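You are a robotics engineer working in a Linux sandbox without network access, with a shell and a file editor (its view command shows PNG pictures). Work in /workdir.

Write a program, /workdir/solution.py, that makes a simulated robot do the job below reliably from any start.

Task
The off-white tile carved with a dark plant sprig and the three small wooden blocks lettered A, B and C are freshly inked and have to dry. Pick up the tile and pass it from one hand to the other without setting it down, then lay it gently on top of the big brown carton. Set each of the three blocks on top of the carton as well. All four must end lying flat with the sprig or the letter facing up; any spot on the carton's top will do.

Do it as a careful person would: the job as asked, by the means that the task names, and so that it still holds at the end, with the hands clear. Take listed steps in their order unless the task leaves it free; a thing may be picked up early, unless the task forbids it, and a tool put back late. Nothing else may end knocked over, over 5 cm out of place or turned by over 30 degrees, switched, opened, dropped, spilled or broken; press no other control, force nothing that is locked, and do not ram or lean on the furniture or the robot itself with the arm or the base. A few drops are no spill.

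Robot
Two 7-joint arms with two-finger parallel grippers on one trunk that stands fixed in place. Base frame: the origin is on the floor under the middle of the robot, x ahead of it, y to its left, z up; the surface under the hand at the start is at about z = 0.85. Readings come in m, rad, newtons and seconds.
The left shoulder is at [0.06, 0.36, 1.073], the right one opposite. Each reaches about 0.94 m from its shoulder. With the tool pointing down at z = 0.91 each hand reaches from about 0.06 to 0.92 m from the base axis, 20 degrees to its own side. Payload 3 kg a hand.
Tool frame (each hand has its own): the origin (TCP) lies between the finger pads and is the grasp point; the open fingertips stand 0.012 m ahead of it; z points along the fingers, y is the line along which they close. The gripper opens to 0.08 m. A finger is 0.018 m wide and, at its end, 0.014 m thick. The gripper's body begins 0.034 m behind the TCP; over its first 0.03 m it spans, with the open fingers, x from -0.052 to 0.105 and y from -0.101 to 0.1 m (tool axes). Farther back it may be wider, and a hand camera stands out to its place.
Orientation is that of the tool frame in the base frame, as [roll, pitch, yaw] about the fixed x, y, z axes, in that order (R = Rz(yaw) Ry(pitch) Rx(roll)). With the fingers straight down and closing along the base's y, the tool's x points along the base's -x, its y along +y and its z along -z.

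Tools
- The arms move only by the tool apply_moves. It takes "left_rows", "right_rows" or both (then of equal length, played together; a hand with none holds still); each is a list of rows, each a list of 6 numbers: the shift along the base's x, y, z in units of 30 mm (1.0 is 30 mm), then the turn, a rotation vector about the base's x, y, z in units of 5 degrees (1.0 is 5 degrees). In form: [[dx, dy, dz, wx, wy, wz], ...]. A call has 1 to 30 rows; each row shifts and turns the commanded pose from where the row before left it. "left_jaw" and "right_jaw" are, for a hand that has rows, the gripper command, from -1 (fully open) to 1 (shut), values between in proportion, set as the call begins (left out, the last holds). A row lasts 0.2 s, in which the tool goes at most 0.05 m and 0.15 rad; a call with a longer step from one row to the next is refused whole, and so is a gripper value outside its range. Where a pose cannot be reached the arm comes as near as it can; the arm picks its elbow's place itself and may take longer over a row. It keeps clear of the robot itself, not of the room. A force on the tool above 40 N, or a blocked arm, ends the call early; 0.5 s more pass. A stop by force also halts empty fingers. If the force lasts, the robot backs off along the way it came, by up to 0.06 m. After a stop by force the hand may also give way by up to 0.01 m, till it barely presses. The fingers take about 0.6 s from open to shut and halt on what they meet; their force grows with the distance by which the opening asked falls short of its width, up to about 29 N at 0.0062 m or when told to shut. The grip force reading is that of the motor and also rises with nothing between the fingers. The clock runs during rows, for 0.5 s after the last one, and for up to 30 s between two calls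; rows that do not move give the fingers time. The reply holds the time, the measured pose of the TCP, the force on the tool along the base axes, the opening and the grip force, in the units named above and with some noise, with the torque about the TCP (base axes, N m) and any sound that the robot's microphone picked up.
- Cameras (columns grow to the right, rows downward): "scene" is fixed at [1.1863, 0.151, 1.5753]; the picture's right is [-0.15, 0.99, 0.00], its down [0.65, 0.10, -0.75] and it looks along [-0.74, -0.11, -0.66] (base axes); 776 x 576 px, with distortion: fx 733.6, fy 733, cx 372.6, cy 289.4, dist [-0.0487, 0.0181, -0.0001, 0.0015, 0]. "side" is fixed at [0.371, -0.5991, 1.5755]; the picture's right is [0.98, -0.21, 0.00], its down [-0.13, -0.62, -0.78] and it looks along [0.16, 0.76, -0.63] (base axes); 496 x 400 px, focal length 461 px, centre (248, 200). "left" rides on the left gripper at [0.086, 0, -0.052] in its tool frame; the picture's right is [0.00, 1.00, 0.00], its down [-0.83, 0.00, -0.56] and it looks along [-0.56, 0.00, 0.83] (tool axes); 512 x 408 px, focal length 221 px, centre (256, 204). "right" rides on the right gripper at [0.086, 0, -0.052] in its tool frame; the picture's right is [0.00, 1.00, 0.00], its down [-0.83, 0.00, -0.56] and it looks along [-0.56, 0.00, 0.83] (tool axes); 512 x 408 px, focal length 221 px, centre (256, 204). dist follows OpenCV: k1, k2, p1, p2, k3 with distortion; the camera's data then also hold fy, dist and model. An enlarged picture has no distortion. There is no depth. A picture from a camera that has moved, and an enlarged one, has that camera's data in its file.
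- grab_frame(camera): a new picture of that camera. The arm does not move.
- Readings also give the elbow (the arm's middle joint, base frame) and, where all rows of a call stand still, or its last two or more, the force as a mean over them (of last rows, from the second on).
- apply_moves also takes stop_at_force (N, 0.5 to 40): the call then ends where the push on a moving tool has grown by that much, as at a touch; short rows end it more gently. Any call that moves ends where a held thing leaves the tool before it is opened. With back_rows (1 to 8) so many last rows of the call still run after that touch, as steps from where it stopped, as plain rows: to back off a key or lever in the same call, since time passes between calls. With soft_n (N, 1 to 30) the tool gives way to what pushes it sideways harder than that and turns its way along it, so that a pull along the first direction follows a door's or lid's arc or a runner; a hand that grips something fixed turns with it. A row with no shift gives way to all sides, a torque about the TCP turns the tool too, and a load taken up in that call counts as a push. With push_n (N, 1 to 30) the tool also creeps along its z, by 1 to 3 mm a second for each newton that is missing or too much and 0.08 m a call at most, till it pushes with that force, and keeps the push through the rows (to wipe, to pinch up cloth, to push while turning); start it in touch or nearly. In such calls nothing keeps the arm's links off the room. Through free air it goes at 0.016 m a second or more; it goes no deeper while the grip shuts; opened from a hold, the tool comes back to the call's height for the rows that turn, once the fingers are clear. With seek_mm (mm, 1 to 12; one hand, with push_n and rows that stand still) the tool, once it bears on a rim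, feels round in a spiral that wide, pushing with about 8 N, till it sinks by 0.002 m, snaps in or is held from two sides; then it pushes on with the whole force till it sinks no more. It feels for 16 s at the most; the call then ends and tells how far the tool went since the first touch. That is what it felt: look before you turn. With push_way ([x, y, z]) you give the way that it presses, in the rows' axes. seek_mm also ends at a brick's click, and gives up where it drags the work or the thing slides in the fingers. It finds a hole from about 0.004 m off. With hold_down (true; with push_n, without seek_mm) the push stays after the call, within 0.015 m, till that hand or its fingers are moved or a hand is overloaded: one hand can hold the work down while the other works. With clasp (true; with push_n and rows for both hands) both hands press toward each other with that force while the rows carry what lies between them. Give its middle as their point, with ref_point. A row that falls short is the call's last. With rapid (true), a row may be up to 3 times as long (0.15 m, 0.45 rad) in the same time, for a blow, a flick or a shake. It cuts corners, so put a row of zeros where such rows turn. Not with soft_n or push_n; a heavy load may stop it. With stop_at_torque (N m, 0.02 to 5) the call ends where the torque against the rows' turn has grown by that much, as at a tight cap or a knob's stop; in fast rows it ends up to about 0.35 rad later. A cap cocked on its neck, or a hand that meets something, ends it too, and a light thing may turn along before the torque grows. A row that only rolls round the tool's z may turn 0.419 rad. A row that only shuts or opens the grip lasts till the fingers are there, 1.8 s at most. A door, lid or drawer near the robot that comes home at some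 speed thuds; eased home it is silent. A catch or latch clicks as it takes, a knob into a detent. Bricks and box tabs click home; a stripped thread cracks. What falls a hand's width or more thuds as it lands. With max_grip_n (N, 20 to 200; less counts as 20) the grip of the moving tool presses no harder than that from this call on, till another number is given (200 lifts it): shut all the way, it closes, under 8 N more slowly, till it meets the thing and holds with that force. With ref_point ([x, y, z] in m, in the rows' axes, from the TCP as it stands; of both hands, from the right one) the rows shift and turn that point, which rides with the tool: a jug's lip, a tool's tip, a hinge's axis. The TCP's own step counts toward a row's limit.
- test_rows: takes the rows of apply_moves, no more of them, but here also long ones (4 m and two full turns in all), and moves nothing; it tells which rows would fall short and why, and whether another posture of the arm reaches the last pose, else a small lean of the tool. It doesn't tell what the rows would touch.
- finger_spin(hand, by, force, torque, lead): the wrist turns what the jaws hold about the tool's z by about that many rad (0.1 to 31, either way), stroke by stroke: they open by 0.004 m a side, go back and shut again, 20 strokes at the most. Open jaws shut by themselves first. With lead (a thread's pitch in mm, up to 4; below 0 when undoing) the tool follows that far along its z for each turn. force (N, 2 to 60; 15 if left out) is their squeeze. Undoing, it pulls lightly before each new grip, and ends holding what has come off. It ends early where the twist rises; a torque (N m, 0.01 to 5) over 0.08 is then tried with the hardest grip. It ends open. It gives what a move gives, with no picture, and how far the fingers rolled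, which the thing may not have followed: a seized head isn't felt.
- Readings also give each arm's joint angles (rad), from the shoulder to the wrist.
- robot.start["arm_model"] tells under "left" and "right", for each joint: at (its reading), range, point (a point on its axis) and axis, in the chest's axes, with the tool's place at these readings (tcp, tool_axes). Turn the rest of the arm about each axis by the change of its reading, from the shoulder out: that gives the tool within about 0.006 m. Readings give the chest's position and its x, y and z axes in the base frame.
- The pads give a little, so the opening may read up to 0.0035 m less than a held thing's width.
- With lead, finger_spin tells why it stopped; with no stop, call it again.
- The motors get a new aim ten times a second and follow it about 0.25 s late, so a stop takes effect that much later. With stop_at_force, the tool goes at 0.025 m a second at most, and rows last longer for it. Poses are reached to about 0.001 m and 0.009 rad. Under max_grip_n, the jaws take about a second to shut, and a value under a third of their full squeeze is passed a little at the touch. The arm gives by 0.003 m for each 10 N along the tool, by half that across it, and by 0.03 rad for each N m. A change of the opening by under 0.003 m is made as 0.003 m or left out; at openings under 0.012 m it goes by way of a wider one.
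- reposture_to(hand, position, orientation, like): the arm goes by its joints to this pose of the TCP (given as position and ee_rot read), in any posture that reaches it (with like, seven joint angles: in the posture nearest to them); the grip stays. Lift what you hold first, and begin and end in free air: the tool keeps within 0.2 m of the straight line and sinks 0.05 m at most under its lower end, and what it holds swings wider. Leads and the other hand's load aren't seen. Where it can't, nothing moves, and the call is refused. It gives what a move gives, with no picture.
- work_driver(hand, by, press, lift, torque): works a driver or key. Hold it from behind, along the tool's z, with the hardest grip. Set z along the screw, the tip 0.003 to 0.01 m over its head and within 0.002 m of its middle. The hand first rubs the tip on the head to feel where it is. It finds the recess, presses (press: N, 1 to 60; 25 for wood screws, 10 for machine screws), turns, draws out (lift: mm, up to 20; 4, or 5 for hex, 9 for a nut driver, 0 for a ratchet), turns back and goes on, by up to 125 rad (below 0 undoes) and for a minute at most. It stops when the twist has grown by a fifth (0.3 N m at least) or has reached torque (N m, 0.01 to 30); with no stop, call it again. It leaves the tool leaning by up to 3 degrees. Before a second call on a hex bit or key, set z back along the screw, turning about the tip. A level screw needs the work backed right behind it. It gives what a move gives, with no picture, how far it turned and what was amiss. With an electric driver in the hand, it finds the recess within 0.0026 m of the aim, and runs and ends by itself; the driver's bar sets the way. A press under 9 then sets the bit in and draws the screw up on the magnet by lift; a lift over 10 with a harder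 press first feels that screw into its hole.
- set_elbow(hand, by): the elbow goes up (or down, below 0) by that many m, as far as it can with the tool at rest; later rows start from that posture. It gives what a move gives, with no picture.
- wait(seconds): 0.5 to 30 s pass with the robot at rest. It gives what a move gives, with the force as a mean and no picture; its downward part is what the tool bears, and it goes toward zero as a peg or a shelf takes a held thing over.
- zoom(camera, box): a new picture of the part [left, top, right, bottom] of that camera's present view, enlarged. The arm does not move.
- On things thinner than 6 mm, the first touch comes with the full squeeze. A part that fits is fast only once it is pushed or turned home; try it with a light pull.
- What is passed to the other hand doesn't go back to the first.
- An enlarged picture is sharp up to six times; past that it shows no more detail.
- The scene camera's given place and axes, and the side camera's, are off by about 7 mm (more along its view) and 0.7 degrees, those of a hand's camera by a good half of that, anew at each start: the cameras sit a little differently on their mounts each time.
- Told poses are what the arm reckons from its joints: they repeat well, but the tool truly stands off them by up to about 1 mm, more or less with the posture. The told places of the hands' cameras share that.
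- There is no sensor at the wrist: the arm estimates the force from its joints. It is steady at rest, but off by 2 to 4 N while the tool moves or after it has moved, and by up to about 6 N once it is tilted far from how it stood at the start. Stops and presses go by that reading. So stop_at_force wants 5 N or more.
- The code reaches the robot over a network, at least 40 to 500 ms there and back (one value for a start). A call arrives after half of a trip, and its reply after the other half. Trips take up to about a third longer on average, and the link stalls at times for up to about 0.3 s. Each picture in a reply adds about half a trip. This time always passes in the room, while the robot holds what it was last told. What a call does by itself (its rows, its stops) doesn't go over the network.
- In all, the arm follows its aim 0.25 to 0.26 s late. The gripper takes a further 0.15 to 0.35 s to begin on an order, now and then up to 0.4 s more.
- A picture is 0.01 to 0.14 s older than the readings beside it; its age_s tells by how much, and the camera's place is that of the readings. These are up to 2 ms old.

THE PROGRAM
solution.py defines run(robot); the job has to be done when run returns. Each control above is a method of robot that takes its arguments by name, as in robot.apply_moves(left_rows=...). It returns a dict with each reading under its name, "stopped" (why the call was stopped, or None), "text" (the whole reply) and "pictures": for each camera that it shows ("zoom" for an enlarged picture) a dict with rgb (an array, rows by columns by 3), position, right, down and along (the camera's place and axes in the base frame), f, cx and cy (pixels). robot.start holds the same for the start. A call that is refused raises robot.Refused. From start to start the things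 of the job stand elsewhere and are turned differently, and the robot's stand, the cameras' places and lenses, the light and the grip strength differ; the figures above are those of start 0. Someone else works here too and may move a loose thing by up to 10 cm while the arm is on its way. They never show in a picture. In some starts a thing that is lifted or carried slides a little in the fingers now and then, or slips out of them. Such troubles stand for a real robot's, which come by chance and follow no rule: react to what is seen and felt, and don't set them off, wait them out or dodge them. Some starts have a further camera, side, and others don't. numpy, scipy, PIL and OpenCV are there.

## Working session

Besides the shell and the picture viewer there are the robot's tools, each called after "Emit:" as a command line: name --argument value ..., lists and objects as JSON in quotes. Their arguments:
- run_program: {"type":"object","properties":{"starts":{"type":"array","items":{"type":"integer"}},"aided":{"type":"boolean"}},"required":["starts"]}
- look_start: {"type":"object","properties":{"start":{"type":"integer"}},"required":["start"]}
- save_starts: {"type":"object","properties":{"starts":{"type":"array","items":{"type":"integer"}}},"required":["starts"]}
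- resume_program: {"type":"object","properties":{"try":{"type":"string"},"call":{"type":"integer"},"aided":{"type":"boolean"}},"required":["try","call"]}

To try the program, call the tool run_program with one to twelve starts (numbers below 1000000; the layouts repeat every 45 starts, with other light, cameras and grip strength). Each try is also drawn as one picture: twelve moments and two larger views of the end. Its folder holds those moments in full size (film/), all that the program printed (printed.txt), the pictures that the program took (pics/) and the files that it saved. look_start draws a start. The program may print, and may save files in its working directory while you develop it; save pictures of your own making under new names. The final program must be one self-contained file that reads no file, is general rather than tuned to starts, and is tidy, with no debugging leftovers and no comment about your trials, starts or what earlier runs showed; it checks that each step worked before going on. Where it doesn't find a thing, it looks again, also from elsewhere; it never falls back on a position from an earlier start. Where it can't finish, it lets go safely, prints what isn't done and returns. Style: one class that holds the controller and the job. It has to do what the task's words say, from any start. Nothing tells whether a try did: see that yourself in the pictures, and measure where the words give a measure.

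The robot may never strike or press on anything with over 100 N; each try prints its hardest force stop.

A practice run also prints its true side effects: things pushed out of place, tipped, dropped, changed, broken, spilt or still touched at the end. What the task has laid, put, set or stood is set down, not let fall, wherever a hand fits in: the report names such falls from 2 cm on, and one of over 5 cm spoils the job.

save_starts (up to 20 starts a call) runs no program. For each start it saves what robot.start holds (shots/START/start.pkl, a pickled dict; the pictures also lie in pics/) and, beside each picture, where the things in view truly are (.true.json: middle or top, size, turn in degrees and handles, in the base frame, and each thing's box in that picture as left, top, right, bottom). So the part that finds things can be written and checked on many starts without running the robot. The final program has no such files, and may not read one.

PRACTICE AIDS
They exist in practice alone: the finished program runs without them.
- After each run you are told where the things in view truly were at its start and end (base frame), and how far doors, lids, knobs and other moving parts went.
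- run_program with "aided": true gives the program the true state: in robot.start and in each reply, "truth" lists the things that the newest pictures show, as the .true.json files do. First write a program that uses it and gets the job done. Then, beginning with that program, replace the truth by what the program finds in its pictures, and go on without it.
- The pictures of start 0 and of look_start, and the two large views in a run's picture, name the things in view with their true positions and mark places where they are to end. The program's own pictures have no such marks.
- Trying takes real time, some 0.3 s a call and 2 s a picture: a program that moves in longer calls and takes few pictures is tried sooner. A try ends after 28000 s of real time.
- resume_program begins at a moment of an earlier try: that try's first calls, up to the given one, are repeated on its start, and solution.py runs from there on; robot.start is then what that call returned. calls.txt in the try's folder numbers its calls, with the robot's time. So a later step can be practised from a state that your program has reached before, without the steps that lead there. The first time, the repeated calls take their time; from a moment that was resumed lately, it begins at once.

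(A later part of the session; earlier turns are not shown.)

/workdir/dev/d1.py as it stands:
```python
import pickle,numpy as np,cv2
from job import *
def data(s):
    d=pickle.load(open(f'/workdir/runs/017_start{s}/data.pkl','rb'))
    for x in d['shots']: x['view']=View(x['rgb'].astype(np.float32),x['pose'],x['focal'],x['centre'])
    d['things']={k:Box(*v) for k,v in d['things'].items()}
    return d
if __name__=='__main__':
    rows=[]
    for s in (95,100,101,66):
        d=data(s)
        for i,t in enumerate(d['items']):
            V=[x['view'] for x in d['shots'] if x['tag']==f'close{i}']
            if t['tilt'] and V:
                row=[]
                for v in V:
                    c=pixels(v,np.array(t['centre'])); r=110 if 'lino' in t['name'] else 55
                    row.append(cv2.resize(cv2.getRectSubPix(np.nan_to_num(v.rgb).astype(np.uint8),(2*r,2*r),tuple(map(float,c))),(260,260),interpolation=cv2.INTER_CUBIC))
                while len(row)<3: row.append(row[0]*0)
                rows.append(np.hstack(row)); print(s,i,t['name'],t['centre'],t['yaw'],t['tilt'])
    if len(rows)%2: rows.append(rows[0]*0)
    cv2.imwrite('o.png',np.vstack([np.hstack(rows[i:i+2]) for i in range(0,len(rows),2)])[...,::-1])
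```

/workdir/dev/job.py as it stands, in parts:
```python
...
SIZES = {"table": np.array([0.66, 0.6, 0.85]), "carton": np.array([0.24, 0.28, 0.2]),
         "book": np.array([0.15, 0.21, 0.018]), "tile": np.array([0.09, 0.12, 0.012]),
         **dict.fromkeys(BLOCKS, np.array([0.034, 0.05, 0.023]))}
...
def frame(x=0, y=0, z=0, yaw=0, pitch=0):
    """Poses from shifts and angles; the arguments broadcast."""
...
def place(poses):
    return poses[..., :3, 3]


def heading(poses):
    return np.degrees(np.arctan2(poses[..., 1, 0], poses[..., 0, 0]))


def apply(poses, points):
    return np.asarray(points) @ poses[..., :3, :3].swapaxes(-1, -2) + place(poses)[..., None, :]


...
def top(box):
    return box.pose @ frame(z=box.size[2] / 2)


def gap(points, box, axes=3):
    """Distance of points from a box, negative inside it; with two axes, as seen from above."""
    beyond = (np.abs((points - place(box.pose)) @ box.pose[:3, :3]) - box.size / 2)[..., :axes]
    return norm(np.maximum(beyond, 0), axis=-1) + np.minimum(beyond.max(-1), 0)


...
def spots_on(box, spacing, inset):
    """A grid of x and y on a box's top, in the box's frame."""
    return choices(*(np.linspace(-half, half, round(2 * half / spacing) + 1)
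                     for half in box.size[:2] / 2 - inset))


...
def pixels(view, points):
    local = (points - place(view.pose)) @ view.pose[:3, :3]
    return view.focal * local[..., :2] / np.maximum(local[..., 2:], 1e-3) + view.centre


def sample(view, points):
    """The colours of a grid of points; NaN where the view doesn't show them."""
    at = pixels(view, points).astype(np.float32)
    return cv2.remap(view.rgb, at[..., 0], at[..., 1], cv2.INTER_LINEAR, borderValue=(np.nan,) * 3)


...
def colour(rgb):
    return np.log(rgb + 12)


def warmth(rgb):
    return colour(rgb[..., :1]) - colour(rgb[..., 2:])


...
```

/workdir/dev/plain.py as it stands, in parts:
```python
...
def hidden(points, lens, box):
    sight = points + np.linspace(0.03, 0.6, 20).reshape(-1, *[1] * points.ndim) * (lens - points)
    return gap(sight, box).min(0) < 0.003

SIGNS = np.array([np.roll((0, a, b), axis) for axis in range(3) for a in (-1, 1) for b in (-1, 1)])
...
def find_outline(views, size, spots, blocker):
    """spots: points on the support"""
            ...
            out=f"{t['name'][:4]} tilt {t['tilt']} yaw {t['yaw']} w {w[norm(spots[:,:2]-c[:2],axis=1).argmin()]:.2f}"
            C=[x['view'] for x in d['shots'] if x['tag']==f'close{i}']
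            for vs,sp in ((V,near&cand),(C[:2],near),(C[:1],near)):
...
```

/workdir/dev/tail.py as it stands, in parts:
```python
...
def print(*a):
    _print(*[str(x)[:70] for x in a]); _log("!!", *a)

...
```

```bash
cd /workdir/dev && cat > plain2.py <<'E'
from plain import *
import plain,sys
MODE=sys.argv[1]
def outline_fits(views, poses, size, blocker):
    along = (SIGNS == 0) * np.array([-0.7, -0.35, 0, 0.35, 0.7])[:, None, None]
    points = ((SIGNS + along) * size / 2).reshape(-1, 3)
    total, weight = 0, 0
    for view in views:
        at = pixels(view, apply(poses, points)).reshape(len(poses), 5, 12, 2).astype(np.float32)
        run = at[:, -1] - at[:, 0]
        length = norm(run, axis=-1)
        across = (run[..., ::-1] * np.float32([1, -1]) / (length[..., None] + 1e-6))[:, None]
        image = colour(view.rgb)
        one, two = (cv2.remap(image, (at + way * across).reshape(len(poses), -1, 2), None, cv2.INTER_LINEAR, borderValue=(np.nan,) * 3) for way in (1, -1))
        step=(one - two).reshape(len(poses), 5, 12, 3)
        if MODE=='a':
            c=(step.mean(1)**2).sum(-1); ev=c/(c+0.15**2)
        elif MODE=='b':
            ev=(step.mean(1)**2).sum(-1)/((step**2).sum(-1).mean(1)+0.12**2)
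        elif MODE=='c':
            c=norm(step,axis=-1,keepdims=True); ev=norm((step/np.sqrt(c**2+0.15**2)).mean(1),axis=-1)**2
        lens = place(inv(poses) @ view.pose)
        shown = (lens[:, None] * SIGNS > size / 2).any(-1) & np.isfinite(ev) & ~hidden(place(poses), place(view.pose), blocker)[:, None]
        total = total + (np.nan_to_num(ev) * length * shown).sum(1)
        weight = weight + (length * shown).sum(1)
    return total / (weight + 20)
plain.outline_fits=outline_fits
from d1 import data
np.set_printoptions(precision=3,suppress=True,linewidth=200)
for s in (95,100,101,66):
    d=data(s); tb=d['things']['table']; ca=d['things']['carton']
    V=[x['view'] for x in d['shots'] if x['tag']=='survey']
    spots=place(top(tb)@frame(*spots_on(tb,0.004,0.003)))
    W=np.array([np.where(hidden(spots,place(v.pose),ca),np.nan,warmth(sample(v,spots[None]))[0,:,0]) for v in V])
    W-=np.nanmedian(W,axis=1,keepdims=True)
    w=np.nanmedian(W,0)
    cand=(w>0.08)&(gap(spots,ca,2)>0.01)&(gap(spots,d['things']['book'],2)>0.01)
    far=np.all([norm(spots[:,:2]-t['centre'][:2],axis=1)>(0.11 if 'lino' in t['name'] else 0.05) for t in d['items']],0)
    out=f'== {s} {cand.sum()} false:'
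    for size in (SIZES['A'],SIZES['tile']):
        for sp in (spots[cand&far],*(place(top(b)@frame(*spots_on(b,0.004,0.003))) for b in (ca,d['things']['book']))):
            b,f=find_outline(V,size,sp,ca); out+=f' {f:.2f}'
        out+=' /'
    print(out)
    for i,t in enumerate(d['items']):
        c=np.array(t['centre'])
        if c[2]<0.8 or ('lino' in t['name'] and not t['tilt']): continue
        size=SIZES['tile' if 'lino' in t['name'] else 'A']
        near=norm(spots[:,:2]-c[:2],axis=1)<0.02
        out=f"{t['name'][:4]} {t['tilt']} {t['yaw']%180:.0f}"
        C=[x['view'] for x in d['shots'] if x['tag']==f'close{i}']
        for vs,sp in ((V,near&cand),(C,near)):
            if not sp.any() or not vs: out+=' none'; continue
            b,f=find_outline(vs,size,spots[sp],ca); out+=f" | {f:.2f} {np.rint((place(b.pose)-c)*1000).astype(int)} {heading(b.pose)%180:.0f}".replace('  ',' ')
        if t['tilt']:
            out+=' false close'
            for off in ((0.07,0.0),(0,-0.07),(-0.05,0.05)):
                q=c[:2]+np.array(off)*(2 if 'lino' in t['name'] else 1); sp=(norm(spots[:,:2]-q,axis=1)<0.02)&far
                if sp.any(): out+=f' {find_outline(C,size,spots[sp],ca)[1]:.2f}'
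        print(out)
E
(python -W ignore plain2.py b > b.txt & python -W ignore plain2.py c > c.txt; wait); cat b.txt c.txt
```

```text
== 95 1360 false: 0.34 0.44 0.37 / 0.74 0.53 0.39 /
lino 180 42 | 0.43 [20 -5 0] 132 | 0.33 [20 0 0] 132 false close 0.09 0.24 0.25
type 90 105 | 0.62 [-5 0 0] 113 | 0.35 [-4 4 0] 106 false close 0.25
type 0 83 | 0.69 [-3 -1 -1] 84 | 0.65 [-2 -1 -1] 84
type 0 158 | 0.63 [-4 1 -1] 158 | 0.69 [-2 2 -1] 159
== 100 898 false: 0.47 0.43 0.43 / 0.28 0.43 0.40 /
type 0 139 | 0.73 [ 0 1 -1] 138 | 0.72 [ 0 0 -1] 138
type 180 57 | 0.66 [-1 0 -1] 58 | 0.68 [ 0 0 -1] 57 false close 0.30 0.30 0.13
type 0 15 | 0.69 [ 0 0 -1] 14 | 0.73 [ 0 0 -1] 14
== 101 1257 false: 0.52 0.38 0.38 / 0.26 0.46 0.38 /
lino 180 83 | 0.64 [1 3 0] 83 | 0.86 [0 1 0] 83 false close 0.19 0.23 0.21
type 180 11 | 0.60 [-1 2 -1] 13 | 0.58 [ 0 1 -1] 8 false close 0.27 0.48 0.12
== 66 651 false: 0.45 0.44 0.40 / 0.34 0.41 0.37 /
type 180 48 | 0.61 [ 1 -4 0] 49 | 0.69 [ 1 -1 0] 49 false close 0.10 0.12 0.09
type 0 141 | 0.57 [-2 -3 0] 144 | 0.73 [ 1 -1 0] 141
type 0 30 | 0.51 [ 0 -7 0] 28 | 0.41 [11 -2 0] 120
== 95 1360 false: 0.31 0.45 0.32 / 0.53 0.52 0.38 /
lino 180 42 | 0.36 [20 -5 0] 132 | 0.25 [19 0 0] 132 false close 0.06 0.24 0.22
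type 90 105 | 0.60 [-4 0 0] 115 | 0.28 [-3 4 0] 108 false close 0.27
type 0 83 | 0.68 [-4 -1 -1] 84 | 0.64 [-3 0 -1] 83
type 0 158 | 0.60 [-4 1 -1] 159 | 0.67 [-2 2 -1] 158
== 100 898 false: 0.44 0.45 0.38 / 0.20 0.38 0.37 /
type 0 139 | 0.72 [ 0 1 -1] 138 | 0.37 [ 1 -11 -1] 50
type 180 57 | 0.64 [-1 1 -1] 58 | 0.66 [ 0 -1 -1] 57 false close 0.26 0.29 0.09
type 0 15 | 0.67 [ 1 0 -1] 14 | 0.71 [ 1 0 -1] 14
== 101 1257 false: 0.50 0.36 0.35 / 0.20 0.42 0.33 /
lino 180 83 | 0.59 [0 3 0] 84 | 0.84 [0 1 0] 83 false close 0.15 0.20 0.18
type 180 11 | 0.58 [-1 3 -1] 14 | 0.53 [ 0 1 -1] 9 false close 0.22 0.63 0.11
== 66 651 false: 0.41 0.42 0.35 / 0.33 0.31 0.36 /
type 180 48 | 0.58 [ 1 -4 0] 49 | 0.65 [ 1 -1 0] 48 false close 0.08 0.09 0.07
type 0 141 | 0.54 [-2 -3 0] 145 | 0.71 [ 1 -1 0] 141
type 0 30 | 0.47 [0 1 0] 30 | 0.34 [11 -2 0] 120
```

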